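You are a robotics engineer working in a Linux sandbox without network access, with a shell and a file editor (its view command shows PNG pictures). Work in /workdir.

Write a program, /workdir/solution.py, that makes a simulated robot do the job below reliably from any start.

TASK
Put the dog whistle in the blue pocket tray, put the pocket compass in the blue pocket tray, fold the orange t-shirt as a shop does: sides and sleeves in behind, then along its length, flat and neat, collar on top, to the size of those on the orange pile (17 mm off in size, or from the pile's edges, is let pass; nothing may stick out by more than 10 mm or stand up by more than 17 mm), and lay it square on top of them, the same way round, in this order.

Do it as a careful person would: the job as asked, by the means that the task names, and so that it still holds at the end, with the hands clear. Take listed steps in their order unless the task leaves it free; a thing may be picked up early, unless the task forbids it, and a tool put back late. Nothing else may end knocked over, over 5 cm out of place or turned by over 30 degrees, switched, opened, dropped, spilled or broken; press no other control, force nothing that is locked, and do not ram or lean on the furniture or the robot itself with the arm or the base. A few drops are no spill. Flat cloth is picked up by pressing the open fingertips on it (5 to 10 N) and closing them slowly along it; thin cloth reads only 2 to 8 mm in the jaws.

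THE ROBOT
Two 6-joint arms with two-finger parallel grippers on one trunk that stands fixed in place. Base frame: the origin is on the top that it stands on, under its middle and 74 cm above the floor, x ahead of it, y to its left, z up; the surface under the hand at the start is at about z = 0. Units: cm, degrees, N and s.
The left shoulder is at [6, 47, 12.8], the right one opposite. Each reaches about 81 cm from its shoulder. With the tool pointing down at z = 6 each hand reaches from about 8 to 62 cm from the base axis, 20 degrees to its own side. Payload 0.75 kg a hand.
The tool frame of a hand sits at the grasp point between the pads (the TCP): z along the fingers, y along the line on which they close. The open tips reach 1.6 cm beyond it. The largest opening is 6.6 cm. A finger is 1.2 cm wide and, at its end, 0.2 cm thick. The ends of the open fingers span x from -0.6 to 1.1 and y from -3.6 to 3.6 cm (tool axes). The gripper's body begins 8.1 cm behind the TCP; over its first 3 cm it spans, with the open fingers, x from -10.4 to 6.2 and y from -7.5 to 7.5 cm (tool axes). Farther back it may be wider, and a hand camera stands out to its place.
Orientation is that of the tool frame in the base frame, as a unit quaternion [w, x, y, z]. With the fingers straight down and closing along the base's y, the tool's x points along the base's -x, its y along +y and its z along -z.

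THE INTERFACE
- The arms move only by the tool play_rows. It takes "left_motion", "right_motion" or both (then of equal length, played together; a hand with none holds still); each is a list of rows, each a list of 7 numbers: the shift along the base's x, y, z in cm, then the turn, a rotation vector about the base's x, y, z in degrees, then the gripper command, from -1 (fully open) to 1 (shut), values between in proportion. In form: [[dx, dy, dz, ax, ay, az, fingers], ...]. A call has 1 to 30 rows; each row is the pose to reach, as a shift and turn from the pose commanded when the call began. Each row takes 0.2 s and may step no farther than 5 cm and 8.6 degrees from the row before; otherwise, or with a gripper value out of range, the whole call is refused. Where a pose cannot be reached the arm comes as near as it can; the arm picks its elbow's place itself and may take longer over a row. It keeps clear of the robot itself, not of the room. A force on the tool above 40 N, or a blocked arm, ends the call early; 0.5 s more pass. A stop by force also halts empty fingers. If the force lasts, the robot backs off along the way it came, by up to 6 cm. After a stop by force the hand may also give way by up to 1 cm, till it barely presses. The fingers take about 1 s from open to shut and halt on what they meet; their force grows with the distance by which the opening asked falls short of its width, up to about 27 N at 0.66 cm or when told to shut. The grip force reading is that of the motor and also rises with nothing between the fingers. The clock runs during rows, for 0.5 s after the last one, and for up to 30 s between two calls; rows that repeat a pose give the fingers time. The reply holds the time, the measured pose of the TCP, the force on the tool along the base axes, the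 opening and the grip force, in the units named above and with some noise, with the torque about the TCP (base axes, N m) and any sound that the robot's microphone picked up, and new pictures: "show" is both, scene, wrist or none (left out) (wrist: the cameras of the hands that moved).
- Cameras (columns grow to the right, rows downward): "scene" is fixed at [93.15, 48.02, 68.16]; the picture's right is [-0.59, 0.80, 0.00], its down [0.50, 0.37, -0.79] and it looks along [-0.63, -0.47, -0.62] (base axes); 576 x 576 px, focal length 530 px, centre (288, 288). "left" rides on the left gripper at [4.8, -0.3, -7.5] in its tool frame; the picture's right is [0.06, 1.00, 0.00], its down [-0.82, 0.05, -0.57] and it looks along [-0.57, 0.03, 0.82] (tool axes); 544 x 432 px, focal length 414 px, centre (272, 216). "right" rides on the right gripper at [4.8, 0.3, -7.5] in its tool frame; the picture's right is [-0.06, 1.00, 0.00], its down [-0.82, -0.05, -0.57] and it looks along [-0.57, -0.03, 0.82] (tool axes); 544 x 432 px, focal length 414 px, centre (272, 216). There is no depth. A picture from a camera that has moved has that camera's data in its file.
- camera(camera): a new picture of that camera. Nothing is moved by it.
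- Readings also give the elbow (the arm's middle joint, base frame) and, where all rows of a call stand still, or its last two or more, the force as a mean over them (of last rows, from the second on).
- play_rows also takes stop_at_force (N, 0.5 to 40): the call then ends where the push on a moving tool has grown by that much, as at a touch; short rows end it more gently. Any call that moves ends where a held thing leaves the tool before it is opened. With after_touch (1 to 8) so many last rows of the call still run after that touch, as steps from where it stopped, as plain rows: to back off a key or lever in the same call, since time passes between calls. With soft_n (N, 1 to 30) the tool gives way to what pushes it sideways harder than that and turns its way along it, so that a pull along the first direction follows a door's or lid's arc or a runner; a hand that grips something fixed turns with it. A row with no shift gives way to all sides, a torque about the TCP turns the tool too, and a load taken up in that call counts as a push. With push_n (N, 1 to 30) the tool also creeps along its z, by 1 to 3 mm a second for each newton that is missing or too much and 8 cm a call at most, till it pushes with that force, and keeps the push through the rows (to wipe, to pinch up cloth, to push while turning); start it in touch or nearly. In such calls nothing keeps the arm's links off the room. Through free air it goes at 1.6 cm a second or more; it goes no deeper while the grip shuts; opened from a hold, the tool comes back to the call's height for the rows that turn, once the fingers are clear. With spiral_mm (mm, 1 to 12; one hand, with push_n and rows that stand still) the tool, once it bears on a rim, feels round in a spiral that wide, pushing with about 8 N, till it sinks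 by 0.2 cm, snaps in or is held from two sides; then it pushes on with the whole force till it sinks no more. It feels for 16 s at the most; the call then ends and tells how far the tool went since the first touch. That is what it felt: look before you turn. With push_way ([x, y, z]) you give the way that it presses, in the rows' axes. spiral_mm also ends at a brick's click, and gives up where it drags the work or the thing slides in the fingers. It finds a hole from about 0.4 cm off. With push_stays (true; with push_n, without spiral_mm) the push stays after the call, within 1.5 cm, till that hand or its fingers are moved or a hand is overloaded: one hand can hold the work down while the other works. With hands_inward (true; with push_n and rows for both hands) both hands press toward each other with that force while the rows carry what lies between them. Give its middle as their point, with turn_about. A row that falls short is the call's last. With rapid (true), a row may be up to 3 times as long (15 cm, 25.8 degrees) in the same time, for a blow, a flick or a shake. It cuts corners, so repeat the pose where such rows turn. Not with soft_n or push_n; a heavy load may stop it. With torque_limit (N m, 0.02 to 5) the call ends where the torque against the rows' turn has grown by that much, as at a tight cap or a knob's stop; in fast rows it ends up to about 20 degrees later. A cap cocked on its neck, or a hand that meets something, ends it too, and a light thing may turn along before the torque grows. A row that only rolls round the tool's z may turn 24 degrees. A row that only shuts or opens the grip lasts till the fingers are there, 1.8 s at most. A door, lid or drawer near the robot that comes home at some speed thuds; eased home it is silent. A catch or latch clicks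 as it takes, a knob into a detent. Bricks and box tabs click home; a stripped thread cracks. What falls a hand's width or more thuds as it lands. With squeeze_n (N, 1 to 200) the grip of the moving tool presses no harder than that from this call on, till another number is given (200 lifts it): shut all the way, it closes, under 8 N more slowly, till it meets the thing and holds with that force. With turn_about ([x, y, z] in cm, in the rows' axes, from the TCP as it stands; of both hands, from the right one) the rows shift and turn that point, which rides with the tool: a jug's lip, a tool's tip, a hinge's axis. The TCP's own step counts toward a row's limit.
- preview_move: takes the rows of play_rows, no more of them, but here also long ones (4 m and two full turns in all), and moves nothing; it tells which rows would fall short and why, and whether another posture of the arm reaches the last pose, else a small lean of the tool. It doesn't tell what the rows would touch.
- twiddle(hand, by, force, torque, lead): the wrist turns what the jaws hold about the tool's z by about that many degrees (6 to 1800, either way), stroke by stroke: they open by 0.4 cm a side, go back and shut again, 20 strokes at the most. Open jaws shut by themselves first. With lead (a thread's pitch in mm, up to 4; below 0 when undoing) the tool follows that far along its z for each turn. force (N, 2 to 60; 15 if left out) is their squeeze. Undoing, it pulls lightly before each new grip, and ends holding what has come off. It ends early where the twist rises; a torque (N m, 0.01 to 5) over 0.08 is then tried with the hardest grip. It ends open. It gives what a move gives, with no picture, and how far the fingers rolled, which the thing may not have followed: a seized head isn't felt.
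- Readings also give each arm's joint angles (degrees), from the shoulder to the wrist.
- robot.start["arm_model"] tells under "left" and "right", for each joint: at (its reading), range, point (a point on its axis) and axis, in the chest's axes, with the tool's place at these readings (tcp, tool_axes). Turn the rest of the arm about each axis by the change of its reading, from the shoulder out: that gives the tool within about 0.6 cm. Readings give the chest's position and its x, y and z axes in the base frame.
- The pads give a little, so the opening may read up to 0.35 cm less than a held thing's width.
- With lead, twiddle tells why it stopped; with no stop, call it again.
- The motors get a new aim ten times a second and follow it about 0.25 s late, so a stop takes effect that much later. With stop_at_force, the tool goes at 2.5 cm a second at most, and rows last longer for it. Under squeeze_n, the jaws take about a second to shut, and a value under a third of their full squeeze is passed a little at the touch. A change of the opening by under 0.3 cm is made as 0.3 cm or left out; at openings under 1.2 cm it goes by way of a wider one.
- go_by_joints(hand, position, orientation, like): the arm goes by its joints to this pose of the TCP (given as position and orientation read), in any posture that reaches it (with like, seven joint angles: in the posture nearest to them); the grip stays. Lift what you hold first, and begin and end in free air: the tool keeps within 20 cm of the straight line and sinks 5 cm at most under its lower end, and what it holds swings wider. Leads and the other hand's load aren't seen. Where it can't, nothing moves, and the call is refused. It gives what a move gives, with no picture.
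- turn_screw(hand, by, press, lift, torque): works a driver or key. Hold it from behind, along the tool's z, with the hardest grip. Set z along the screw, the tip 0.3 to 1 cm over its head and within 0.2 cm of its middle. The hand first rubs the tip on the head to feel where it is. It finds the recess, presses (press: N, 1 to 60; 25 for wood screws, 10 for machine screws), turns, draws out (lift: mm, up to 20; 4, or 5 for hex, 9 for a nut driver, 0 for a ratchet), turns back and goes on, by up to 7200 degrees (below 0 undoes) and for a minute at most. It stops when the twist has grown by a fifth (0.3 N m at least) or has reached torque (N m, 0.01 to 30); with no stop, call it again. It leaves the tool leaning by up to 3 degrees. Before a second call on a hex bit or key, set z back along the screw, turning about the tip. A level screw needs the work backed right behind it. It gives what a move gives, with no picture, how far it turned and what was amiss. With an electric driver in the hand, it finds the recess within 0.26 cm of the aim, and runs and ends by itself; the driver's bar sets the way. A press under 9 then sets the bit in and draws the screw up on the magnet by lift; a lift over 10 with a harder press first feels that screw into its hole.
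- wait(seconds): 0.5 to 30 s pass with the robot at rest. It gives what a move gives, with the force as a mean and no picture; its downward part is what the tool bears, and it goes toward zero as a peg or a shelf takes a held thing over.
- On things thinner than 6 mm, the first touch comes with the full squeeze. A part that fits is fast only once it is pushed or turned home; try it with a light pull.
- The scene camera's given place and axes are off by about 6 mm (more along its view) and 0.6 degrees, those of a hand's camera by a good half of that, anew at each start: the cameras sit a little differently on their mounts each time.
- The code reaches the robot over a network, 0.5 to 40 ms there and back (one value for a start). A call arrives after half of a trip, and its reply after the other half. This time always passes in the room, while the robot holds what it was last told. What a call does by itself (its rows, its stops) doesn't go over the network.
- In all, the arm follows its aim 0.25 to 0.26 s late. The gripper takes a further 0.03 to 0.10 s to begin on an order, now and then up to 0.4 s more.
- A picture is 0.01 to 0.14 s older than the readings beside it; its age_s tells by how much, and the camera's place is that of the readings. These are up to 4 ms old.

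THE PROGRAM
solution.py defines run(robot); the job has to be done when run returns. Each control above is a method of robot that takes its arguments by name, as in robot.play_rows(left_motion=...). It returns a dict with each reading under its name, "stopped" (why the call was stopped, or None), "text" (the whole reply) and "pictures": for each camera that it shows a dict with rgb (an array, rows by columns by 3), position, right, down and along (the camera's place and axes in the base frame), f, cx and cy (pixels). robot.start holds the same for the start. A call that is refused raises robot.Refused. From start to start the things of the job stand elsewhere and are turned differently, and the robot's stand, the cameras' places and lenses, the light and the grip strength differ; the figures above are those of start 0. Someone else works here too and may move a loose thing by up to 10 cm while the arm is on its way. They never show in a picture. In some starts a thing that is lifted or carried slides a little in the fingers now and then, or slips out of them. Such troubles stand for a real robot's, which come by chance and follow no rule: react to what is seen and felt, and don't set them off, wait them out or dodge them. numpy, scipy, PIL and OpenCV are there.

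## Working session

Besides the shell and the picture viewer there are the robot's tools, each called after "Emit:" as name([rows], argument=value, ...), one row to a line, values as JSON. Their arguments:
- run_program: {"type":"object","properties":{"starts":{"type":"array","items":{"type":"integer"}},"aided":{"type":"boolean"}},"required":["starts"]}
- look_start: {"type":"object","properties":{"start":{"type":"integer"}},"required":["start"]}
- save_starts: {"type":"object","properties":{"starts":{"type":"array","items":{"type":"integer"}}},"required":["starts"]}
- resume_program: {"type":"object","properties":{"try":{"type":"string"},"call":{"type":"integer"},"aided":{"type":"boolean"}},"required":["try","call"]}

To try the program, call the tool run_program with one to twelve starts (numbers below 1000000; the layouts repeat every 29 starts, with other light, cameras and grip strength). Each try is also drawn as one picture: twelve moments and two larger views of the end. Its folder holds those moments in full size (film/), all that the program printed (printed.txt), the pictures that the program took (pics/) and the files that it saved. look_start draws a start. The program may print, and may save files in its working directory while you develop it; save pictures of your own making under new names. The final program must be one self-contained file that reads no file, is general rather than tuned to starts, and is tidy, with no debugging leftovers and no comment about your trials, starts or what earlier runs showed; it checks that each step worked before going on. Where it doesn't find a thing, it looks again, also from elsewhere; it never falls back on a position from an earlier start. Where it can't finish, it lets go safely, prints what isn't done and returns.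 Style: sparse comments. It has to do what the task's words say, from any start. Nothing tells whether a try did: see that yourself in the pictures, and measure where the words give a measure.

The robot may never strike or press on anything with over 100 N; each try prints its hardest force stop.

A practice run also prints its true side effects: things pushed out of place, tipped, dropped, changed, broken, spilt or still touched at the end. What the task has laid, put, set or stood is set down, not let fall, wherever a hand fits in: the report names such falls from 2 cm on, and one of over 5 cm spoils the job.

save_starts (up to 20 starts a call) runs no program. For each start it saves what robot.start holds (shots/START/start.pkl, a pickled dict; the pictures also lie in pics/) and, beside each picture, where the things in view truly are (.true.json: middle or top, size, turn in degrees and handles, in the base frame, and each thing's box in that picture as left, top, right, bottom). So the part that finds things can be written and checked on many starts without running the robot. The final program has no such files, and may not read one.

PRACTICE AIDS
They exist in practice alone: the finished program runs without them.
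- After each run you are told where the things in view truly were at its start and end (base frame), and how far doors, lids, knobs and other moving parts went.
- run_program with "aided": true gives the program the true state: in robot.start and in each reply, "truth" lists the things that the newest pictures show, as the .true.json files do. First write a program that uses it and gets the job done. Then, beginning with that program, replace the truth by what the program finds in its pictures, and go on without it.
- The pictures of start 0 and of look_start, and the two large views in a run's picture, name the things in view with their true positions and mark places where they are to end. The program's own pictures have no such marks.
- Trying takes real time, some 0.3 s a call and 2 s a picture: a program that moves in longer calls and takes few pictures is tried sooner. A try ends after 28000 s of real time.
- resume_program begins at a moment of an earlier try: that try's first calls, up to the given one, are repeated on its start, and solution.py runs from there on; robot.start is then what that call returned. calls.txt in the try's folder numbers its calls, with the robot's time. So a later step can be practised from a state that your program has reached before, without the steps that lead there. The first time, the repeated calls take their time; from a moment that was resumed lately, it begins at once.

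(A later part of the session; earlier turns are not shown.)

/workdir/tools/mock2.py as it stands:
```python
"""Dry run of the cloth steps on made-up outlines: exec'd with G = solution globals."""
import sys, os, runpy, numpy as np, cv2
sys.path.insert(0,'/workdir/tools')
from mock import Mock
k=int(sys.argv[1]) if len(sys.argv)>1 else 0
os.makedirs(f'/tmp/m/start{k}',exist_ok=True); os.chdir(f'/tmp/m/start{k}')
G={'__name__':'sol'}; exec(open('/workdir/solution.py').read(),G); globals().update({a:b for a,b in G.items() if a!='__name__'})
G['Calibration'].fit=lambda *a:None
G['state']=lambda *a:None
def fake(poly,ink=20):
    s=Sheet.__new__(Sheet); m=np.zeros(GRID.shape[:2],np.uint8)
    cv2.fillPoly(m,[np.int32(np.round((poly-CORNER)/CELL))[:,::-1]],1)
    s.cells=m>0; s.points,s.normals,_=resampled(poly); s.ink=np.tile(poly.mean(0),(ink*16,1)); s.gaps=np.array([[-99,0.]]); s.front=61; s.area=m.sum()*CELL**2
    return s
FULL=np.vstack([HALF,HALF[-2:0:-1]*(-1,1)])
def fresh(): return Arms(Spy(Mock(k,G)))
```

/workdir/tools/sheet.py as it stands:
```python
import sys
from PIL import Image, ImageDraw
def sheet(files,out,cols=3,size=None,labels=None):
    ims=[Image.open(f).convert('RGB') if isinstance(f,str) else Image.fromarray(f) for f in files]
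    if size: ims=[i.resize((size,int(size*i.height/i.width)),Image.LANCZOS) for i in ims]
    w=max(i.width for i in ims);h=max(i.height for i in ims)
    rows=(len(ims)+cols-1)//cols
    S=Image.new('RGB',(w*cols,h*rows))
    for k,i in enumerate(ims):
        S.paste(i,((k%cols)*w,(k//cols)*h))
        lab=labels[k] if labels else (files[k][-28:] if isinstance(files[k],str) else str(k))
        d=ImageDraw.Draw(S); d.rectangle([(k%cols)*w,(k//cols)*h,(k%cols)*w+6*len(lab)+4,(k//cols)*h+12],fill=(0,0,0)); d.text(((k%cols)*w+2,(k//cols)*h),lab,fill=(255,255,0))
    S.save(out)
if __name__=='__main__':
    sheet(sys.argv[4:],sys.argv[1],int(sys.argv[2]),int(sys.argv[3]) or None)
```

```bash
cd /workdir/dev; cat things.py cal.py; cat ../tools/lays.py ../tools/build.sh; cat /tmp/pn.py
```

```text
PARKED = {"left": vec(24, 42, 32), "right": vec(24, -40, 32)}
CARRY = 3.9
TRAY_TOP = 2.8


def other(hand):
    return HANDS[hand == "left"]


def parked(*hands):
    return {h: facing(h, PARKED[h]) for h in hands}


def above(hand, pose, height):
    return eased(hand, pose.up(height))


def raised(arms, hands, z):
    return {h: above(h, arms.aim[h], max(0, z - arms.aim[h].p[2])) for h in hands}


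def survey(arms, hand, target, distance=60):
    arms.go(raised(arms, [hand], 16), {hand: view_pose(hand, target, distance, arms.aim[hand])}, strict=False)
    return arms.look(hand)


def first_look(arms):
    """Pictures from many postures, for the calibration and for finding the things."""
    shots = [Shot(name, arms.robot.start) for name in arms.robot.start["pictures"]]
    rng = np.random.default_rng(0)
    stations = [((22, 17, 20), 70), ((42, 17, 22), -100), ((30, 16, 24), -10)]
    for attempt in range(3):
        for (x, y, z), roll in stations:
            spots = {h: vec(x, y * side, z) for h, side in zip(HANDS, (1, -1))}
            arms.go({h: facing(h, p, bearing(h, p) + roll * np.sign(p[1])) for h, p in spots.items()})
            shots += [arms.look(h) for h in HANDS]
        if attempt == 0:
            arms.go({h: view_pose(h, vec(30, 30 * side), 58, arms.aim[h]) for h, side in zip(HANDS, (1, -1))})
            shots += [arms.look(name) for name in (*HANDS, "scene")]
            for h in HANDS:
                shots.append(survey(arms, h, vec(34, 0), 56))
                arms.go(parked(h))
        arms.calibrate(shots)
        if max(arms.cal.tip_doubt(h) for h in HANDS) < 0.35:
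            break
        stations = [(rng.uniform((18, 15, 18), (42, 20, 30)), rng.uniform(-100, 100)) for _ in range(3)]
    return shots


def search(arms, kind, table):
    for spot in ((36, -8), (36, -34), (46, -20), (24, 10), (46, 12), (46, -46), (16, -12)):
        cells = agreed([survey(arms, "right", vec(*spot), 52)], kind, table)
        if cells is not None:
            return cells
    raise Unfinished(f"the {kind} is not to be seen")


def close_look(arms, kind, guess, table):
    """Looks at the thing from near by, and searches for it if it has gone."""
    for _ in range(3):
        if guess is None:
            guess = middle(search(arms, kind, table))
        for distance in (42, 52) if kind == "tray" else (27, 38):
            shot = survey(arms, "right", guess, distance)
            found = [c for c in sightings(shot, kind) if table.holds(middle(c))]
            if found:
                return shot, min(found, key=lambda c: norm(middle(c) - guess))
        guess = None
    raise Unfinished(f"the {kind} is not to be seen from near by")


def square_lean(hand, p, yaw, gap):
    """The pose with the least lean that keeps both fingertips at one height."""
    poses = [Pose(p, yaw, lean * along(yaw), gap) for lean in sorted(range(-28, 49, 2), key=abs)]
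    return min(poses, key=lambda q: max(0, strain(hand, q)))


def clutter(shot, cells):
    """The places of whatever else lies round a thing."""
    busy = shot.cam.plan((shot.dark() | shot.brass() | shot.blue() | shot.orange()) & ~shot.hidden(), 1.0) > 0.5
    return np.vstack([GRID[busy & ~grown(cells, 5)], vec(-99, 0)])


def grasp_for(hand, shot, cells):
    depth = blur(ndimage.distance_transform_edt(cells), 1)
    centre = GRID[depth > depth.max() - 0.5].mean(0)
    own, others = GRID[cells] - centre, clutter(shot, cells) - centre
    best = (np.inf, None)
    for roll in range(-90, 91, 10):
        yaw = bearing(hand, centre) + roll
        across = left_of(along(yaw))
        span = (own @ across)[np.abs(own @ along(yaw)) < 1.1]
        gap = min(OPEN, np.ptp(span) + 2.4)
        pose = square_lean(hand, at(centre, 1.9), yaw, gap)
        crowd = ((np.abs(others @ along(yaw)) < 1.6) & (np.abs(others @ across) < gap / 2 + 1.2)).sum()
        cost = np.ptp(span) + 0.1 * crowd + max(0, strain(hand, pose)) + 0.03 * norm(pose.lean) + 0.003 * abs(roll)
        best = min(best, (cost, pose), key=lambda b: b[0])
    return best[1]


def check_thing(arms, hand):
    if arms.gap(hand) < 0.25:
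        raise Mishap("the hand is empty")


def pick_up(arms, hand, pose):
    arms.go(raised(arms, [hand], 14), {hand: above(hand, pose, 7)}, {hand: pose.up(2.6), "pace": 3})
    arms.settle([hand], 0.25, (1, 1, 0))
    arms.move({hand: pose, "rows": 2})
    arms.settle([hand], 0.3)
    shut = pose.but(gap=0)
    arms.move({hand: shut}, {hand: shut.up(CARRY), "rows": 2})
    check_thing(arms, hand)


def set_down(arms, hand, pose, length, pile, tray):
    """Carries the thing low round the pile, clear of the tray's rim even if it hangs by `length`, and lowers it to the pose."""
    start = arms.aim[hand]
    end = pose.to(pose.p, start.p[2])

    def cost(via):
        line = np.vstack([np.linspace(start.p, via.p, 12), np.linspace(via.p, end.p, 12)])[:, :2]
        return (norm(via.p - start.p) + norm(end.p - via.p) + 0.1 * norm(via.p - (start.p + end.p) / 2)
                + 2 * np.maximum(0, 6 - pile.outside(line)).sum() + 5 * max(0, strain(hand, via)))

    via = min((eased(hand, end.to((start.p + end.p) / 2 + at(shift, 0))) for shift in product(range(-12, 13, 3), repeat=2)), key=cost)
    for a, b, axes in ((start, via, (0, 0, 1)), (via, end, (1, 1, 0))):
        steps = [a.blend(b, t) for t in np.linspace(0, 1, 2 + int(apart(a, b) / 3.5))[1:]]
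        heights = np.interp([tray.outside(q.p[:2]) for q in steps], (8, 12), (TRAY_TOP + 1.5 + length, start.p[2]))
        arms.move(*({hand: eased(hand, q.to(q.p, z))} for q, z in zip(steps, heights)))
        arms.settle([hand], 0.3, axes)
        check_thing(arms, hand)
    arms.move({hand: pose, "rows": 4})
    arms.settle([hand], 0.4)
    loose = pose.but(gap=min(OPEN, arms.gap(hand) + 1.2))
    arms.move({hand: loose, "rows": 2}, {hand: above(hand, loose, 9)})


def place_in_tray(grasp, cells, width, tray, end):
    """The pose that has the held thing, and room for the fingers, at one end of the tray."""
    best = (np.inf, None)
    for turn in range(-170, 171, 10):
        spin = turned((0, 0, turn))[:2, :2]
        lean = spin @ grasp.lean * min(1, 24 / (norm(grasp.lean) + 1e-6))
        fingers = np.outer((-1, 1), left_of(along(grasp.yaw))) * (width / 2 + 1.5)
        local = tray.local(np.vstack([GRID[cells] - grasp.p[:2], fingers]) @ spin.T + tray.centre)
        low, high = local.min(0), local.max(0)
        spot = tray.point(*(vec(end * tray.size[0] * 0.21, 0) - (low + high) / 2))
        pose = Pose(at(spot, grasp.p[2] + 0.5), grasp.yaw + turn, lean, 0)
        cost = (high - low)[0] + 2 * max(0, (high - low)[1] - tray.size[1] + 2) + max(0, strain("right", pose))
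        best = min(best, (cost + 0.02 * abs(wrap(pose.yaw - bearing("right", spot))), pose), key=lambda b: b[0])
    return best[1]


def overhang(grasp, cells):
    return np.linalg.norm(GRID[cells] - grasp.p[:2], axis=1).max()


def bring_nearer(arms, shot, cells, pile, tray):
    """The left hand moves a thing that the right one can't reach; gives its new place."""
    grasp, others = grasp_for("left", shot, cells), clutter(shot, cells)
    poses = [grasp.but(p=at(spot, grasp.p[2]), gap=0) for spot in product(range(24, 50, 3), range(-9, 13, 3))]
    pose = min(poses, key=lambda q: max(0, strain("left", q)) + max(0, norm(q.p - SHOULDER["right"]) - 60) + 0.1 * norm(q.p - grasp.p)
               + 3 * max(0, 7 - np.linalg.norm(others - q.p[:2], axis=1).min()))
    arms.go(parked("right"))
    pick_up(arms, "left", grasp)
    set_down(arms, "left", pose, overhang(grasp, cells), pile, tray)
    arms.go(parked("left"))
    return pose.p[:2]


def in_tray(shot, kind, tray):
    plain = np.abs(shot.tint).max(-1) < 0.25
    rim = plain & (shot.grey < -0.45) if kind == "whistle" else shot.brass()
    body = rim if kind == "whistle" else rim | (plain & (shot.grey > -0.1))
    beyond = tray.outside(GRID)
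    inside = (shot.cam.plan(grown(body, -1), 1.5) > 0.5) & (beyond < 0)
    joined = ndimage.binary_propagation(inside, mask=inside | (shot.cam.plan(rim, 2.5) > 0.5))
    return inside.sum() * CELL ** 2 > (1.2 if kind == "whistle" else 7) and (joined & (beyond > 0.6)).sum() * CELL ** 2 < 0.6


def see_tray(arms, guess, table):
    shot, cells = close_look(arms, "tray", guess, table)
    return shot, box_round(GRID[cells]).toward(vec(0.2, 1))


def open_hands(arms):
    """Lowers a thing that is still held, lets go and lifts both hands."""
    for h in HANDS:
        pose = arms.aim[h]
        if pose.gap == 0 and arms.gap(h) > 0.25 and pose.p[2] < 10:
            arms.move({h: pose.to(pose.p, 2.2), "rows": 3}, strict=False, stop_at_force=20)
        arms.move({h: arms.aim[h].but(gap=min(OPEN, max(pose.gap, arms.gap(h) + 1.2))), "rows": 2})
        arms.go(raised(arms, [h], 16))
    arms.go(parked("left"))


def stow(arms, kind, end, guess, tray, table, pile):
    """Puts a thing at one end of the tray; gives the tray as it was last seen."""
    for _ in range(7):
        try:
            shot, cells = close_look(arms, kind, guess, table)
            guess, grasp = middle(cells), grasp_for("right", shot, cells)
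            if strain("right", grasp) > max(0, strain("left", grasp_for("left", shot, cells))):
                guess = bring_nearer(arms, shot, cells, pile, tray)
                continue
            pick_up(arms, "right", grasp)
            set_down(arms, "right", place_in_tray(grasp, cells, arms.gap("right"), tray, end), overhang(grasp, cells), pile, tray)
        except Mishap:
            guess = arms.aim["right"].p[:2] if arms.aim["right"].p[2] < 12 else guess
            open_hands(arms)
        shot, tray = see_tray(arms, tray.centre, table)
        if in_tray(shot, kind, tray):
            return tray
    raise Unfinished(f"the {kind} could not be put in the tray")

CELL = 0.25
CORNER = vec(-10, -75)
GRID = CORNER + CELL * np.stack(np.mgrid[:320, :600], -1)


def blur(image, sigma):
    return cv2.GaussianBlur(np.asarray(image, np.float32), (0, 0), sigma)


def disc(radius):
    return cv2.getStructuringElement(cv2.MORPH_ELLIPSE, (2 * radius + 1,) * 2)


def grown(mask, by):
    return (cv2.dilate if by > 0 else cv2.erode)(mask.astype(np.uint8), disc(abs(by))) > 0


@dataclass(frozen=True)
class Camera:
    p: np.ndarray
    axes: np.ndarray
    f: float
    centre: np.ndarray

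    def pixel(self, points, z=None):
        if z is not None:
            points = np.concatenate([points, np.full(np.shape(points)[:-1] + (1,), z)], -1)
        q = (points - self.p) @ self.axes
        return self.centre + self.f * q[..., :2] / np.maximum(q[..., 2:], 1e-3)

    def ground(self, pixels, z=0.0):
        ray = (np.asarray(pixels) - self.centre) / self.f @ self.axes[:, :2].T + self.axes[:, 2]
        return self.p[:2] + ray[..., :2] * (z - self.p[2]) / np.minimum(ray[..., 2:], -1e-3)

    def plan(self, image, z=0.0):
        """The image laid on the table's grid, as if all in it were at height z."""
        u = np.clip(self.pixel(GRID, z), -9, 9999).astype(np.float32)
        return cv2.remap(np.asarray(image, np.float32), u[..., 0], u[..., 1], cv2.INTER_LINEAR)


class Shot:
    def __init__(self, name, reply):
        pic = reply["pictures"][name]
        self.name, self.rgb = name, np.asarray(pic["rgb"])
        self.given = Camera(vec(*pic["position"]), np.array([pic["right"], pic["down"], pic["along"]], float).T,
                            pic["f"], vec(pic["cx"], pic["cy"]) - 0.5)
        self.cam = self.given
        self.tool = tool_reading(reply, name) if name in HANDS else None
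        light = np.log(blur(self.rgb, 1.2) + 4)
        self.grey = light.mean(-1)
        self.tint = light[..., ::2] - light[..., 1:2]
        spot = self.given.ground(np.stack(np.mgrid[:self.rgb.shape[0], :self.rgb.shape[1]][::-1], -1))
        likely = (np.abs(spot - (25, 0)) < (25, 50)).all(-1) & (np.abs(self.tint).max(-1) < 0.3) & (self.grey > 4.1)
        if likely.sum() > 500:
            self.tint -= np.median(self.tint[likely], 0)
        self.grey -= np.median(self.grey[likely]) if likely.sum() > 500 else 5.0

    def bare(self):
        smooth = np.hypot(*np.gradient(blur(self.grey, 1.5))) < 0.012
        return grown((np.linalg.norm(self.tint, axis=-1) < 0.06) & (np.abs(self.grey) < 0.35) & smooth, -3)

    def orange(self):
        red, blue = np.moveaxis(self.tint, -1, 0)
        glaring = (self.rgb[..., 0] > 250) & (red > 0.27) & (blue < -0.55)
        sure = grown(grown(glaring | (red > 0.48) & (blue < -0.25) & (red > -0.38 * blue) & (self.grey > -1.7), -1), 1)
        return sure | (grown(sure, 3) & (red - blue > 0.62) & (blue < -0.15))

    def printed(self):
        red, blue = np.moveaxis(self.tint, -1, 0)
        return grown(grown((red < 0.4) & (blue < -0.25) & (self.grey < -0.65) & (self.grey > -1.5), -1), 1)

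    def cloth(self):
        orange = self.orange()
        return ndimage.binary_fill_holes(ndimage.binary_propagation(orange, mask=orange | grown(self.printed(), 1) & grown(orange, 14)))

    def blue(self):
        return grown(grown((self.tint[..., 1] - self.tint[..., 0] > 0.55) & (self.tint[..., 1] > 0.2), -2), 2)

    def brass(self):
        return (self.tint[..., 1] < -0.4) & (self.tint[..., 0] < -0.36 * self.tint[..., 1])

    def dark(self):
        return (self.grey < -0.45) & (self.tint[..., 1] > -0.25) & ~grown(self.orange() | self.blue(), 2)

    def hidden(self):
        """Fingers and arms: whatever is dark and runs out of the picture, and the picture's rim."""
        rim = np.pad(np.zeros(np.subtract(self.grey.shape, 2), bool), 1, constant_values=True)
        black = (self.grey < -1.35) & ~grown(self.orange() | self.blue(), 2)
        parts = ndimage.label((self.dark() & (self.grey < -0.7)) | black | rim)[0]
        return grown(parts == parts[0, 0], 4)


class Calibration:
    """Joint offsets and camera mounts, found by making the table's grain agree between pictures."""
    SLOT = {"scene": slice(0, 6), "left": slice(6, 18), "right": slice(18, 30)}
    SPREAD = vec(*[0.5] * 6, *[1, 0.5, 0.5, 3, 1.5, 2.5, 0.22, 0.22, 0.22, 0.25, 0.25, 0.25] * 2)

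    def __init__(self):
        self.errors = np.zeros(30)
        self.doubt = np.diag(self.SPREAD ** 2)

    def offsets(self, hand):
        return self.errors[self.SLOT[hand]][:6]

    def camera(self, shot, errors=None):
        e, cam = (self.errors if errors is None else errors)[self.SLOT[shot.name]], shot.given
        if shot.tool is None:
            return replace(cam, p=cam.p + e[:3], axes=turned(e[3:]) @ cam.axes)
        p, axes = shot.tool
        turn, tip = bent(shot.name, p, axes, e[:6])
        return replace(cam, p=tip + turn @ (cam.p - p + axes @ e[6:9]), axes=turn @ turned(axes @ e[9:]) @ cam.axes)

    def grain(self, shot):
        cam = self.camera(shot)
        mask = (cam.plan(shot.bare()) > 0.99).astype(np.float32)
        grey = cam.plan(blur(shot.grey, max(0.3, 0.4 * CELL * cam.f / cam.p[2]))) * mask
        fine, coarse = (blur(grey, s / CELL) / (blur(mask, s / CELL) + 1e-6) for s in (0.35, 1.5))
        mask = grown(mask, -3).astype(np.float32)
        band = (fine - coarse) * mask
        spread = np.sqrt(blur(band ** 2, 3 / CELL) / (blur(mask, 3 / CELL) + 1e-6))
        return np.clip(band / (spread + 5e-4), -2.5, 2.5), mask

    @staticmethod
    def matches(first, second, half, reach):
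        (a, mask_a), (b, mask_b) = first, second
        shared = cv2.blur(mask_a * mask_b, (2 * half + 1,) * 2)
        edge, found = half + reach, []
        for i, j in edge + (half + 4) * np.argwhere(shared[edge:-edge:half + 4, edge:-edge:half + 4] > 0.65):
            near, far = np.s_[i - half:i + half + 1, j - half:j + half + 1], np.s_[i - edge:i + edge + 1, j - edge:j + edge + 1]
            both, power_a, power_b = (cv2.matchTemplate(big, small, cv2.TM_CCORR) for big, small in (
                (b[far], a[near]), (mask_b[far], a[near] ** 2), (b[far] ** 2, mask_a[near])))
            score = both / np.sqrt(np.maximum(power_a * power_b, (1.2 * half) ** 4))
            p, q = np.unravel_index(score.argmax(), score.shape)
            if score[p, q] > 0.5 and 0 < min(p, q) and max(p, q) < 2 * reach:
                peak = [0.5 * (s[0] - s[2]) / (s[0] - 2 * s[1] + s[2]) for s in (score[p - 1:p + 2, q], score[p, q - 1:q + 2])]
                found.append((GRID[i, j], GRID[i, j] + CELL * (vec(p, q) - reach + peak)))
        return np.array(found)

    def fit(self, shots):
        for half, reach, scales in ((22, 24, (4, 2, 1)), (20, 14, (1, 0.5)), (16, 6, (0.4, 0.2)), (16, 3, (0.2, 0.15))):
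            cams, grains = [self.camera(s) for s in shots], [self.grain(s) for s in shots]
            pairs = [(i, j, self.matches(grains[i], grains[j], half, reach)) for i in range(len(shots)) for j in range(i)]
            pairs = [(i, j, cams[i].pixel(m[:, 0], 0), cams[j].pixel(m[:, 1], 0)) for i, j, m in pairs if len(m)]
            if not pairs:
                return

            def misfit(errors):
                now = [self.camera(s, errors) for s in shots]
                return np.vstack([now[i].ground(u) - now[j].ground(v) for i, j, u, v in pairs])

            for scale in np.repeat(scales, 2):
                off = misfit(self.errors)
                weight = np.repeat(1 / (1.5 * scale * (1 + (off ** 2).sum(1) / (2 * scale) ** 2)), 2)
                slope = np.stack([(misfit(self.errors + d) - off).ravel() * weight for d in 1e-3 * np.eye(30)], 1) * 1e3
                self.doubt = np.linalg.inv(slope.T @ slope + np.diag(self.SPREAD ** -2))
                self.errors = self.errors - self.doubt @ (slope.T @ (off.ravel() * weight) + self.errors / self.SPREAD ** 2)

    def tip_doubt(self, hand):
        pose = facing(hand, vec(32, 0.2 * SHOULDER[hand][1], 1))
        slope = np.stack([bent(hand, pose.p, pose.axes(), d)[1] - pose.p for d in np.eye(6)], 1)
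        return np.sqrt(np.trace(slope @ self.doubt[self.SLOT[hand], self.SLOT[hand]][:6, :6] @ slope.T))

"""lays.py OUT COLS RUN STARTS [piled|back|all] : every misfit look, with its parts"""
exec(open('/workdir/tools/lib.py').read())
np.set_printoptions(precision=1,suppress=True,linewidth=200,formatter={'float':lambda v:'%5.1f'%v})
out,cols,run,starts=sys.argv[1:5];which=sys.argv[5] if len(sys.argv)>5 else 'piled';ims=[];labs=[];px=float(os.environ.get('PX',.085))
def nums(s): return np.array([float(x) for x in s.split()])
def parts(shots,pile):
    halves=[]
    for shot,side in zip(shots,(1,-1)):
        cells = [c for c in pieces(orange_cells([shot], PILE_TOP + 0.8), 200) if pile.outside(GRID[c]).min() < 8]
        half = pile.local(GRID[sum(cells, np.zeros(GRID.shape[:2], bool))]) * (1, side);halves.append(half[half[:,1]>0])
    cloth = np.vstack([halves[0], halves[1] * (1, -1), (0, 0)])
    edges = [[half[np.abs(half[:, 0] - ahead) < 0.5, 1].max(initial=0) for ahead in range(-8, 10)] for half in halves]
    return np.array([cloth[:,0].min(),cloth[:,0].max(),cloth[:,1].max(),-cloth[:,1].min(),np.ptp(cloth[:,1]),*(max(edge) - np.median(edge) for edge in edges)])
for d in dirs(run,starts):
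    last=[]
    for l in open(d+'/log.txt'):
        m=re.match(r'   shot (\d+) (\w+) (\w+)',l)
        if m: last=(last+[(int(m[1]),m[3])])[-2:]
        m=re.search(r't=(\S+) misfit Box\(\[([^]]*)\] (-?\d+) \[([^]]*)\]\) -> (\S+)',l)
        if not m or which not in ('all',last[-1][1]): continue
        seen=Box(nums(m[2]),along(float(m[3])),PILE)
        g=[pickle.load(open(d+f'/shot{j:03d}.pkl','rb')) for j,_ in last];sh=[shot_of(s) for s in g]
        T=[t for s in g for t in s['truth'] or [] if t['name']=='orange t-shirt']
        P={round(t['centre'][2]):Box(vec(*t['centre'][:2]),along(t['yaw']-90),PILE) for s in g for t in s['truth'] or [] if t['name'].startswith('folded')}
        box=P.get(3,seen)
        lab=d.split('start')[-1]+f" t{float(m[1]):.0f} {last[-1][1]} {m[5]}"+(f" top {T[0]['top_z']-4.2:.1f}" if T else '')
        print(f'{lab:32}','seen',parts(sh,seen),'true',parts(sh,box)[:4])
        a,b=np.meshgrid(np.arange(13.5,-14,-px),np.arange(12.5,-12.5,-px),indexing='ij')
        G=box.centre+a[...,None]*box.axis+b[...,None]*left_of(box.axis)
        im=[cv2.remap(s.rgb,*np.moveaxis(s.cam.pixel(G,5.4).astype(np.float32),-1,0),cv2.INTER_CUBIC) for s in sh]
        im=np.where((b>0)[...,None],*im).astype(np.float32)
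        im=np.uint8(np.clip(im+1.5*(blur(im,1.2)-blur(im,10)),0,255)).copy()
        uv=lambda p:tuple(np.int32(((12.5,13.5)-box.local(np.asarray(p)[:2])[::-1])/px))
        cv2.polylines(im,[np.array([uv(p) for p in box.ring()])],True,(255,255,255))
        if T:
            for n,p in zip('HHSSN',T[0]['own_corners']+[T[0]['neck']]): cv2.putText(im,n,tuple(np.add(uv(p),(-4,4))),0,.4,(0,0,0))
        ims.append(im);labs.append(lab)
contact(ims,out,int(cols),None,labs)
#!/bin/bash
cd /workdir; cat $(for f in "$@"; do echo dev/$f.py; done) > solution.py; python3 -c "import ast;ast.parse(open('solution.py').read())"; date
exec(open('/workdir/tools/lib.py').read())
np.set_printoptions(precision=1,suppress=True,linewidth=200,formatter={'float':lambda v:'%5.1f'%v})
def nums(s): return np.array([float(x) for x in s.split()])
Z=float(sys.argv[1])
def parts(shots,pile):
    cells = [c for c in pieces(orange_cells(shots, Z), 200) if pile.outside(GRID[c]).min() < 8]
    cloth = pile.local(GRID[sum(cells, np.zeros(GRID.shape[:2], bool))])
    edges = [[(side*cloth[np.abs(cloth[:, 0] - ahead) < 0.5, 1]).max(initial=0) for ahead in range(-8, 10)] for side in (1,-1)]
    st=[]
    for e in edges:
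        k=np.polyfit(range(18),e,1);r=e-np.polyval(k,range(18));st.append(r.max()-np.median(r))
    return np.array([cloth[:,0].min(),cloth[:,0].max(),cloth[:,1].max(),-cloth[:,1].min(),np.ptp(cloth[:,1]),*(max(edge) - np.median(edge) for edge in edges),*st])
R=[]
for r in sys.argv[2].split('+'):
  for d in sorted(glob.glob(f'/workdir/runs/{r}_start*')):
    L=open(d+'/log.txt').read().split('\n');last=[];box={};line=''
    for i,l in enumerate(L):
        m=re.match(r'   shot (\d+) (\w+) (\w+)',l)
        if m: last=(last+[(int(m[1]),m[3])])[-2:]
        if l.startswith('* stereo') and last[-1][1] in ('piled','back'):
            name=last[-1][1]
            if r=='029': m=re.search(r'Box\(\[([^]]*)\] (-?\d+) ',L[i-1])
            elif name=='piled': m=re.search(r'Box\(\[([^]]*)\] (-?\d+) ',[x for x in L[:i] if ' misfit ' in x][-1])
            else: m=re.search(r'-> Box\(\[([^]]*)\] (-?\d+) ',[x for x in L[:i] if ' take_home ' in x][-1])
            seen=Box(nums(m[1]),along(float(m[2])),PILE)
            if name=='piled' and r=='029': seen=replace(seen,centre=seen.point(0,-.65))
            g=[pickle.load(open(d+f'/shot{j:03d}.pkl','rb')) for j,_ in last];sh=[shot_of(s) for s in g]
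            P={round(t['centre'][2]):Box(vec(*t['centre'][:2]),along(t['yaw']-90),PILE) for s in g for t in s['truth'] or [] if t['name'].startswith('folded')}
            if name=='piled':
                a=parts(sh,seen);print(f"\n{d[-12:].replace('_start','/')[-7:]:7}",a[[0,1,2,3,4,5,6]],end='')
            else:
                b=parts(sh,P[3]);c=parts(sh,seen);print(' true',b[:4],'own',c[4:],end='');R.append(b[:4]-a[:4])
print('\n',np.mean(R,0),np.std(R,0))
```

```bash
cd /workdir; OMP_NUM_THREADS=1 python /tmp/pn.py 4.6 029 2>&1 | tail -40; cat dev/dev.py | head -139
```

```text
029/100 [-12.4  11.2  10.7   9.3  20.0   0.7   0.2] true [-12.5  10.8   9.7   9.6] own [ 19.3   0.5   0.5   0.2   0.1]
/029/33 [-11.0  11.1  11.2   9.4  20.6   0.6   0.1]
/029/33 [-12.4  11.2  11.1   9.3  20.4   1.1   0.2]
/029/33 [-11.1  11.5  10.9   9.3  20.2   0.5   0.1] true [-10.1  12.1  10.3   9.4] own [ 19.7   0.5   0.2   0.5   0.2]
/029/35 [-11.4  11.4  10.6  10.2  20.9   0.6   0.3]
/029/35 [-11.9  11.2  11.8   9.4  21.2   0.9   0.1] true [-11.4  12.0  10.4   9.9] own [ 20.5   0.7   0.3   0.3   0.2]
/029/36 [-11.2  11.6  11.0   9.9  20.9   0.8   0.7]
/029/36 [-12.6  11.0  12.2   9.4  21.6   1.0   0.3]
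/029/36 [-13.3  10.8  10.8   9.3  20.1   0.7   0.1] true [-12.4  11.5  10.2   8.7] own [ 18.9   0.5   0.3   0.5   0.2]
/029/48 [-10.9  11.0  10.9   9.9  20.8   0.5   0.3]
/029/48 [-11.1  11.5   9.8   9.9  19.7   0.2   0.2] true [-10.4  12.5   9.8  10.5] own [ 20.3   0.6   0.8   0.5   0.2]
/029/57 [-11.2  10.9  11.6   9.9  21.5   0.6   0.3]
/029/57 [-11.7  11.3   9.8  10.1  19.9   0.5   0.3] true [-11.6  11.6   8.8  11.0] own [ 19.8   0.3   0.7   0.1   0.2]
/029/59 [-11.8  10.8  11.5   9.7  21.2   0.8   0.3]
/029/59 [-11.9  10.9  10.1  10.0  20.1   0.4   0.5] true [-12.4  10.8   9.0  10.0] own [ 18.9   0.5   0.4   0.2   0.2]
/029/61 [-10.4  11.0   9.9   9.9  19.8   0.5   0.3] true [-11.1  11.0   9.4  10.1] own [ 19.5   0.2   0.8   0.2   0.3]
/029/72 [-11.4  11.6   9.7   9.5  19.2   0.1   0.4] true [-11.0  11.4   8.5  10.4] own [ 18.9   0.2   0.5   0.2   0.1]
/029/76 [-11.8  11.3  11.3  10.0  21.3   0.6   0.3]
/029/76 [-13.0  11.1  10.3   9.9  20.3   0.6   0.3] true [-13.4  10.9  10.2   9.3] own [ 19.5   1.0   0.2   0.8   0.1]
/029/81 [-11.4  11.4   9.8   9.5  19.2   0.4   0.6] true [-11.8  11.4   9.3  10.4] own [ 19.8   0.8   1.0   0.4   0.1]
/029/81 [-12.5  10.8  11.1   9.4  20.5   0.4   0.2] true [-12.3  11.0  10.1   9.7] own [ 19.8   0.4   0.8   0.2   0.2]
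 [  0.1   0.2  -0.7   0.3] [  0.6   0.4   0.4   0.5]


import os, time, pickle, re, traceback
LOG = open("log.txt", "w") if os.path.exists("printed.txt") else None
START = int(re.findall(r"start(\d+)", os.getcwd())[-1]) if "start" in os.getcwd() else -1
T0 = time.time()
np.set_printoptions(precision=1, suppress=True, legacy='1.25')
_move, _settle, _look = Arms.move, Arms.settle, Arms.look
NSHOT, TAG, ARMS = [0], [""], []


def log(*a):
    print(*a, file=LOG, flush=True)


def tag(t):
    TAG[0] = t


def state(A, hands, what):
    L = A.last
    log(f" t={L['clock']} r={time.time()-T0:.0f} {what} " + " | ".join(
        f"{h[0]} p={A.read(h).p} e={A.read(h).p - A.aim[h].p} tr={A.trim[h]} F={vec(*L[h + '_force']).round()} w={A.gap(h)}" for h in hands))
    if L["stopped"]: log("   STOP", L["stopped"][:200])
    for l in L["text"].split("\n"):
        if "out of reach" in l or "sound" in l: log("   ", l[:220])


def move(self, *legs, **options):
    try:
        _move(self, *legs, **options)
    finally:
        state(self, [h for h in HANDS if any(h in l for l in legs)], "push" if "push_n" in options else "move")


def settle(self, hands, *a, **k):
    t = self.last["clock"]
    _settle(self, hands, *a, **k)
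    if self.last["clock"] != t: state(self, hands, "settle")


class Spy:
    def __init__(self, robot):
        self._r = robot

    def __getattr__(self, k):
        return getattr(self._r, k)

    def camera(self, camera):
        self.reply = self._r.camera(camera=camera)
        return self.reply


def look(self, name):
    shot = _look(self, name)
    r = {**self.last, **self.robot.reply}
    self.truth = r.get("truth")
    pickle.dump(dict(cam=name, state={k: v for k, v in r.items() if k not in ("pictures", "arm_model", "truth")}, pic=r["pictures"][name],
                     truth=self.truth, tag=TAG[0], errors=self.cal.errors), open(f"shot{NSHOT[0]:03d}.pkl", "wb"))
    pickle.dump({k: getattr(self, k) for k in ("way", "trim", "sent")} | dict(errors=self.cal.errors, aim={h: vars(q) for h, q in self.aim.items()}), open(f"arms{NSHOT[0]:03d}.pkl", "wb"))
    log(f"   shot {NSHOT[0]} {name} {TAG[0]} t={r['clock']}")
    NSHOT[0] += 1
    return shot


Arms.move, Arms.settle, Arms.look = move, settle, look


def brief(v):
    if isinstance(v, Sheet): return f"Sheet(area {v.area:.0f} ink {len(v.ink)/16:.0f})"
    if isinstance(v, Box): return f"Box({v.centre} {heading(v.axis):.0f} {v.size})"
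    if isinstance(v, Lie): return f"Lie({v.top} {v.turn:.0f})"
    if isinstance(v, Grip): return f"Grip({v.edge})"
    if isinstance(v, Site): return ""
    if isinstance(v, (tuple, list)): return "(" + " ".join(map(brief, v[:4])) + ")"
    if isinstance(v, dict): return "{" + " ".join(map(brief, v.values())) + "}"
    if isinstance(v, np.ndarray): return str(v) if v.size < 5 else ""
    if isinstance(v, float): return f"{v:.1f}"
    return str(v) if isinstance(v, (str, int, bool, type(None))) else ""


COUNT = {}


def traced(name, label=None, after=None):
    f = globals()[name]

    def g(*a, **k):
        if label:
            COUNT[label] = COUNT.get(label, 0) + 1
            tag(f"{label}{COUNT[label]}")
        t = ARMS[0].last["clock"] if ARMS else 0
        try:
            r = f(*a, **k)
        except (Mishap, Unfinished) as e:
            log(f"* t={t} {name}", *filter(None, map(brief, a)), "FAILED", e)
            raise
        log(f"* t={t} {name}", *filter(None, map(brief, a)), "->", brief(r))
        if after: after(r, *a)
        return r
    globals()[name] = g


def true_shirt(A, cam="scene"):
    if cam: A.look(cam)
    for t in A.truth or []:
        if t["name"] == "orange t-shirt": log("   shirt", {k: t.get(k) for k in ("centre", "size", "yaw", "own_corners", "neck", "lies_open", "top_z")})
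        if t["name"].startswith("folded"): log("   pile", t["centre"], t["yaw"])


def after_look(sheet, A, *a):
    lie = best_lie(sheet)
    log("*    lie", brief(lie), "match %.2f" % matched(lie, sheet), "hem %.2f" % matched(lie, sheet, part(vec(0, 43), 20)), brief(box_round(GRID[sheet.cells])))
    if A.truth: true_shirt(A, None)


for name, label in dict(first_look="cal", find_pile="findpile", stow="stow", shake_out="shake", lay_by_cuffs="cuffs", lay_by_hem="hem", fetch="fetch",
                        fold_right="right", fold_left="left", fold_length="length", bring_pile="bring", lay_on_pile="lay", take_off="off").items():
    traced(name, label)
for name in "see_tray pick_up set_down bring_nearer in_tray as_spread as_half as_strip as_packet right_edge see_pile slide_pile misfit take_home pat_down give_up_hold".split():
    traced(name)
traced("look_over", None, after_look)
_run, _init = run, Arms.__init__


def init(self, robot):
    _init(self, robot)
    ARMS[:] = [self]


Arms.__init__ = init


def run(robot):
    try:
        _run(Spy(robot))
    except Exception:
        log(traceback.format_exc())
        print("EXC", traceback.format_exc().splitlines()[-1][:100])
```

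```bash
cd /workdir; ls runs/029_start72 | grep -v -E 'shot|arms' ; head -c 1500 runs/029_start72/calls.txt; echo; ls runs/029_start72/pics | head; cat runs/029_start72/pics/$(ls runs/029_start72/pics | grep json | tail -1); echo; cat tools/lib.py; cat tools/dry.py; grep -n -B12 -A3 FAILED runs/029_start71/log.txt | tail -40
```

```text
calls.txt
film
film.png
log.txt
pics
printed.txt
solution.py
1 1.6 s play_rows
2 2.6 s wait
3 2.7 s camera
4 2.8 s camera
5 5.8 s play_rows
6 6.9 s wait
7 6.9 s camera
8 7.1 s camera
9 8.8 s play_rows
10 9.9 s wait
11 9.9 s camera
12 10.1 s camera
13 13.9 s play_rows
14 14.9 s wait
15 14.9 s camera
16 15.2 s camera
17 15.4 s camera
18 17.6 s play_rows
19 18.7 s wait
20 18.7 s camera
21 21.9 s play_rows
22 23.6 s play_rows
23 24.6 s wait
24 24.7 s camera
25 27.7 s play_rows
26 60.0 s play_rows
27 61.1 s wait
28 61.1 s camera
29 69.5 s play_rows
30 70.5 s wait
31 70.5 s camera
32 73.1 s play_rows
33 74.2 s wait
34 74.2 s camera
35 79.5 s play_rows
36 80.4 s play_rows
37 81.2 s play_rows
38 81.9 s play_rows
39 82.7 s play_rows
40 84.2 s play_rows
41 86.1 s play_rows
42 86.9 s play_rows
43 88.7 s play_rows
44 90.0 s play_rows
45 91.6 s play_rows
46 95.0 s play_rows
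47 96.1 s wait
48 96.1 s camera
49 99.2 s play_rows
50 100.3 s wait
51 100.3 s camera
52 105.6 s play_rows
53 106.3 s play_rows
54 107.3 s play_rows
55 108.0 s play_rows
56 109.6 s play_rows
57 111.9 s play_rows
58 113.9 s play_rows
59 115.3 s play_rows
60 116.0 s play_rows
61 117.8 s play_rows
62 120.6 s play_rows
63 121.7 s wait
64 121.7 s camera
65 126.7 s play_rows
66 127.8 s wait
67 127.8 s camera
68 147.4 s play_rows
69 149.6 s play_rows
70 156.6 s play_rows
71 159.6 s play_rows
72 162.6 s play_rows
73 163.6 s wait
74 163.7 s camera
75 167.8 s play_rows
76 170.0 s play_rows
77 173.8 s play_rows
78 177.6 s play_rows
79 180.6 s play_rows
80 183.2 s play_rows
81 184.2 s wait

000_left.json
000_left.png
000_right.json
000_right.png
000_scene.json
000_scene.png
003_left.json
003_left.png
004_right.json
004_right.png
{"position": [18.69, -29.73, 55.7], "right": [0.9441, -0.3297, 0.0063], "down": [-0.3298, -0.944, 0.0146], "along": [0.0012, -0.0159, -0.9999], "f": 413.7, "cx": 272.0, "cy": 216.0, "age_s": 0.121}
"""exec this to get all pieces plus helpers for saved shots"""
import sys,glob,pickle,re,os,time
sys.path.insert(0,'/workdir/tools')
for _n in 'core cal arms see things shirt cloth flat fold pile'.split():
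    if os.path.exists(f'/workdir/dev/{_n}.py'): exec(open(f'/workdir/dev/{_n}.py').read())
from shots import load,dirs
from sheet import sheet as contact
np.set_printoptions(precision=1,suppress=True,linewidth=170)
log=print
def shot_of(s,errors=None):
    t=Shot(s['cam'],{**s['state'],'pictures':{s['cam']:s['pic']}});C=Calibration();C.errors=s['errors'] if errors is None else errors
    t.cam=C.camera(t);t.tag=s['tag'];t.truth=s['truth'];return t
def true_pile(s):
    T=[t for t in s['truth'] if t['name'].startswith('folded')]
    return Box(vec(*T[0]['centre'][:2]),along(T[0]['yaw']-90),vec(22.9,18.9)) if T else Box(vec(0,-90),vec(1,0),vec(1,1))
class Plan:
    def __init__(s,shot,x=(0,64),y=(-16,48),px=6,z=.4):
        s.x,s.y,s.px=x,y,px
        G=np.stack(np.meshgrid(np.arange(x[1],x[0],-1/px),np.arange(y[1],y[0],-1/px),indexing='ij'),-1)
        u=np.clip(shot.cam.pixel(G,z),-9,9999).astype(np.float32);s.im=cv2.remap(shot.rgb,u[...,0],u[...,1],cv2.INTER_CUBIC)
    def uv(s,p): return int(round((s.y[1]-p[1])*s.px)),int(round((s.x[1]-p[0])*s.px))
    def dots(s,P,c=(0,0,255),r=0):
        for p in P: cv2.circle(s.im,s.uv(p),r,c,-1)
    def line(s,P,c=(0,0,255)): cv2.polylines(s.im,[np.array([s.uv(p) for p in P])],True,c)
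    def text(s,t,p,c=(0,0,255)): cv2.putText(s.im,t,tuple(np.add(s.uv(p),(-7,4))),0,.4,c)
    def marks(s,truth):
        for t in truth or []:
            if t['name']=='orange t-shirt' and 'own_corners' in t:
                for n,p in zip(('H0','H1','S2','S3','N'),t['own_corners']+[t['neck']]): s.text(n,p)
"""dry.py K LAYOUTS: reach check of the cloth steps on made-up outlines"""
exec(open('/workdir/tools/mock2.py').read())
import time,pickle,io,contextlib
G['log']=lambda *a:None;G['stereo']=lambda *a:None;G['true_shirt']=lambda *a:None
L=pickle.load(open('/workdir/tools/layouts.pkl','rb'))
def T(name,f):
    A=fresh();A.obstacles={'pile':(pile,4.2),'tray':(tray,2.8)};A.go(parked(*HANDS));buf=io.StringIO()
    try:
        with contextlib.redirect_stdout(buf): f(A)
        s=[int(l.split()[2]) for l in buf.getvalue().splitlines() if 'strain' in l]
        return f'{name}:strain{max(s)}' if s and max(s)>4 else ''
    except Exception as e: return name+' FAIL '+repr(e)
W,V=WIDTHS/2
for K in map(int,sys.argv[2].split(',')):
    if K not in L or None in L[K]: continue
    pile,tray=(Box(**b) for b in L[K]);pile=replace(pile.toward(vec(1,0)),size=PILE)
    site=Site(pile,tray,{12:54,13:48,14:57,20:56,23:51}.get(K,61.5));lie=site.spread();bench=site.bench();out=[]
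    ends=[]
    def cross(A):
        A.move({'left':facing('left',vec(34,45,3),gap=0),'right':facing('right',vec(34,2,3),gap=0)});lay_crosswise(A,site,45);ends.extend(tips_of(A.aim[h])[:2] for h in HANDS)
    if len(sys.argv)<4: out.append(T('cross',cross))
    def repinch(A):
        l,r=ends;take(A,{'left':Grip(l,vec(.3,-.95)),'right':Grip(l+47*along(-46),along(160))},40)
    if len(sys.argv)<4: out.append(T('repinch',repinch))
    far=Lie(vec(6,12),0);sh=fake(far.place(FULL),0)
    if len(sys.argv)<4: out.append(T('hem',lambda A:lay_by_hem(A,lie,two_handed(A,flat_hem(sh)[1:]))))
    up=fake(lie.place(FULL));up.ink=np.tile(lie.place((0,15)),(300,1))
    def flip(A):
        n,step,*a=next_lay(A,site,up,[],[]);out.append('up:'+n);step(A,*a)
        l2=Lie(vec(bench.top[0],14),180);u2=fake(l2.place(FULL));u2.ink=np.tile(l2.place((0,15)),(300,1));n,step,*a=next_lay(A,site,u2,["hem"],[]);out.append(n+str(a[1].edge if n=='shake' else ''))
    if K in(0,13) and len(sys.argv)<4: out.append(T('flip',flip))
    out.append(T('right',lambda A:fold_right(A,site,fake(lie.place(FULL)),lie)))
    half=np.vstack([HALF,[(-V,43),(-W,2),(-5.4,0),(-3,1)]])
    out.append(T('left',lambda A:fold_left(A,site,fake(bench.place(half)),bench)))
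    sh=fake(bench.place(np.array([(5.4,0),(W,2),(V,43.6),(-V,43.6),(-W,2),(-5.4,0)]))+(1.8,0));strip=as_strip(sh,site)
    out.append(T('len',lambda A:fold_length(A,site,sh,strip)))
    sh=fake(bench.place(np.array([(5.4,0),(8.9,2),(8.4,22.1),(-8.4,22.1),(-8.9,2),(-5.4,0)]))+(min(1,max(53.8,site.front+4.8)-bench.top[0]),0));packet=as_packet(sh,site)
    t0=time.time();g=loading_place(site,packet);out.append('head %.0f->%.0f (%.1fs)'%(heading(pile.axis),heading(g.axis),time.time()-t0))
    cl=clearances(passed(passed(route(pile,g,[tray,packet],3))),[tray,packet]).min()
    out.append(T('slide',lambda A:slide_pile(A,pile,g,[tray,packet])))
    out.append(T('lay',lambda A:(A.obstacles.pop('pile'),lay_on_pile(A,sh,packet,g,0.05))))
    back=[]
    def home(A):
        G['top_view']=lambda A,b,*a:(b.centre[None],True);back.append(take_home(A,site,g));t=A.clock();pat_down(A,back[0]);out.append('pat%.0fs'%(A.clock()-t))
    out.append(T('home',home))
    c2=clearances(passed(passed(route(g,back[0],[tray],0))),[tray]).min()
    print(K,'ends',*ends,'clear %.1f %.1f'%(cl,c2),'shift',back[0].centre-pile.centre,*filter(None,out),flush=True)
150-   shot 28 right length1 t=300.4
151-* t=291.1 look_over [43. -1.] 46 1.5 -> Sheet(area 273 ink 0)
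152-*    lie Lie([51.9 31.6] 264) match 0.31 hem 0.77 Box([40.6 -2.1] 87 [18.  16.4])
153-   shirt {'centre': [42.4, -2.3, 1.1], 'size': None, 'yaw': None, 'own_corners': [[49.5, -7.1, -0.9], [50.5, -2.6, 1.5], [46.1, -3.1, 1.5], [46.6, 0.5, 0.8]], 'neck': [48.9, -3.6, -6.6], 'lies_open': 0.22, 'top_z': 4.4}
154-* t=300.4 as_packet Sheet(area 273 ink 0) -> Box([43.6 -2. ] 177 [21.9 17.6])
155- t=301.6 r=1530 move l p=[23.8 41.9 32.2] e=[-0.2 -0.1  0.2] tr=[ 1.8 -2.1  1. ] F=[ 7. -2.  8.] w=6.58
156- t=304.0 r=1533 move r p=[  7.1 -24.4  35.8] e=[0.3 0.1 0.7] tr=[1.2 1.9 1.7] F=[3. 4. 6.] w=6.6
157-   shot 29 right length1 t=305.0
158-* t=301.6 see_pile Box([  6.8 -24.3] -5 [22.9 18.9]) -> Box([  6.6 -24.5] -3 [22.9 18.9])
159- t=310.1 r=1542 move l p=[23.7 42.  32.2] e=[-0.3  0.   0.2] tr=[ 1.9 -2.1  0.9] F=[ 4. -2.  5.] w=6.58 | r p=[  6.6 -24.5   8.7] e=[-0.1  0.1  0.1] tr=[1.3 1.9 1.6] F=[-0.  1.  5.] w=6.6
160- t=312.3 r=1548 push r p=[  7.3 -22.5   5.3] e=[0. 0. 0.] tr=[0. 0. 0.] F=[ 4. 11.  4.] w=6.55
161-   STOP stopped in row 8 (right hand): the force on the tool passed its limit at 40 N (the readings are from after the stop); the commanded pose is now the measured one
162:* t=305.0 slide_pile Box([  6.6 -24.5] -3 [22.9 18.9]) Box([18.4 -0.7] -5 [22.9 18.9]) (Box([ 28.3 -37.1] 85 [15.1 10.1]) Box([43.6 -2. ] 177 [21.9 17.6])) FAILED an arm was stopped
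163:* t=305.0 bring_pile Box([  6.6 -24.5] -3 [22.9 18.9]) Box([18.4 -0.7] -5 [22.9 18.9]) (Box([ 28.3 -37.1] 85 [15.1 10.1]) Box([43.6 -2. ] 177 [21.9 17.6])) FAILED an arm was stopped
164- t=313.4 r=1551 move l p=[23.7 42.  32.2] e=[-0.3  0.   0.2] tr=[ 2.  -2.1  0.9] F=[-2.  2. -2.] w=6.58
165- t=314.1 r=1553 move l p=[23.8 42.  32.2] e=[-0.2  0.   0.2] tr=[ 2.1 -2.1  0.8] F=[-2. -1.  1.] w=6.58
166- t=315.8 r=1556 move r p=[  7.  -22.9  14.5] e=[-0.3 -0.3  0.5] tr=[ 0.1  0.1 -0.2] F=[-0.  2. -8.] w=6.6
```

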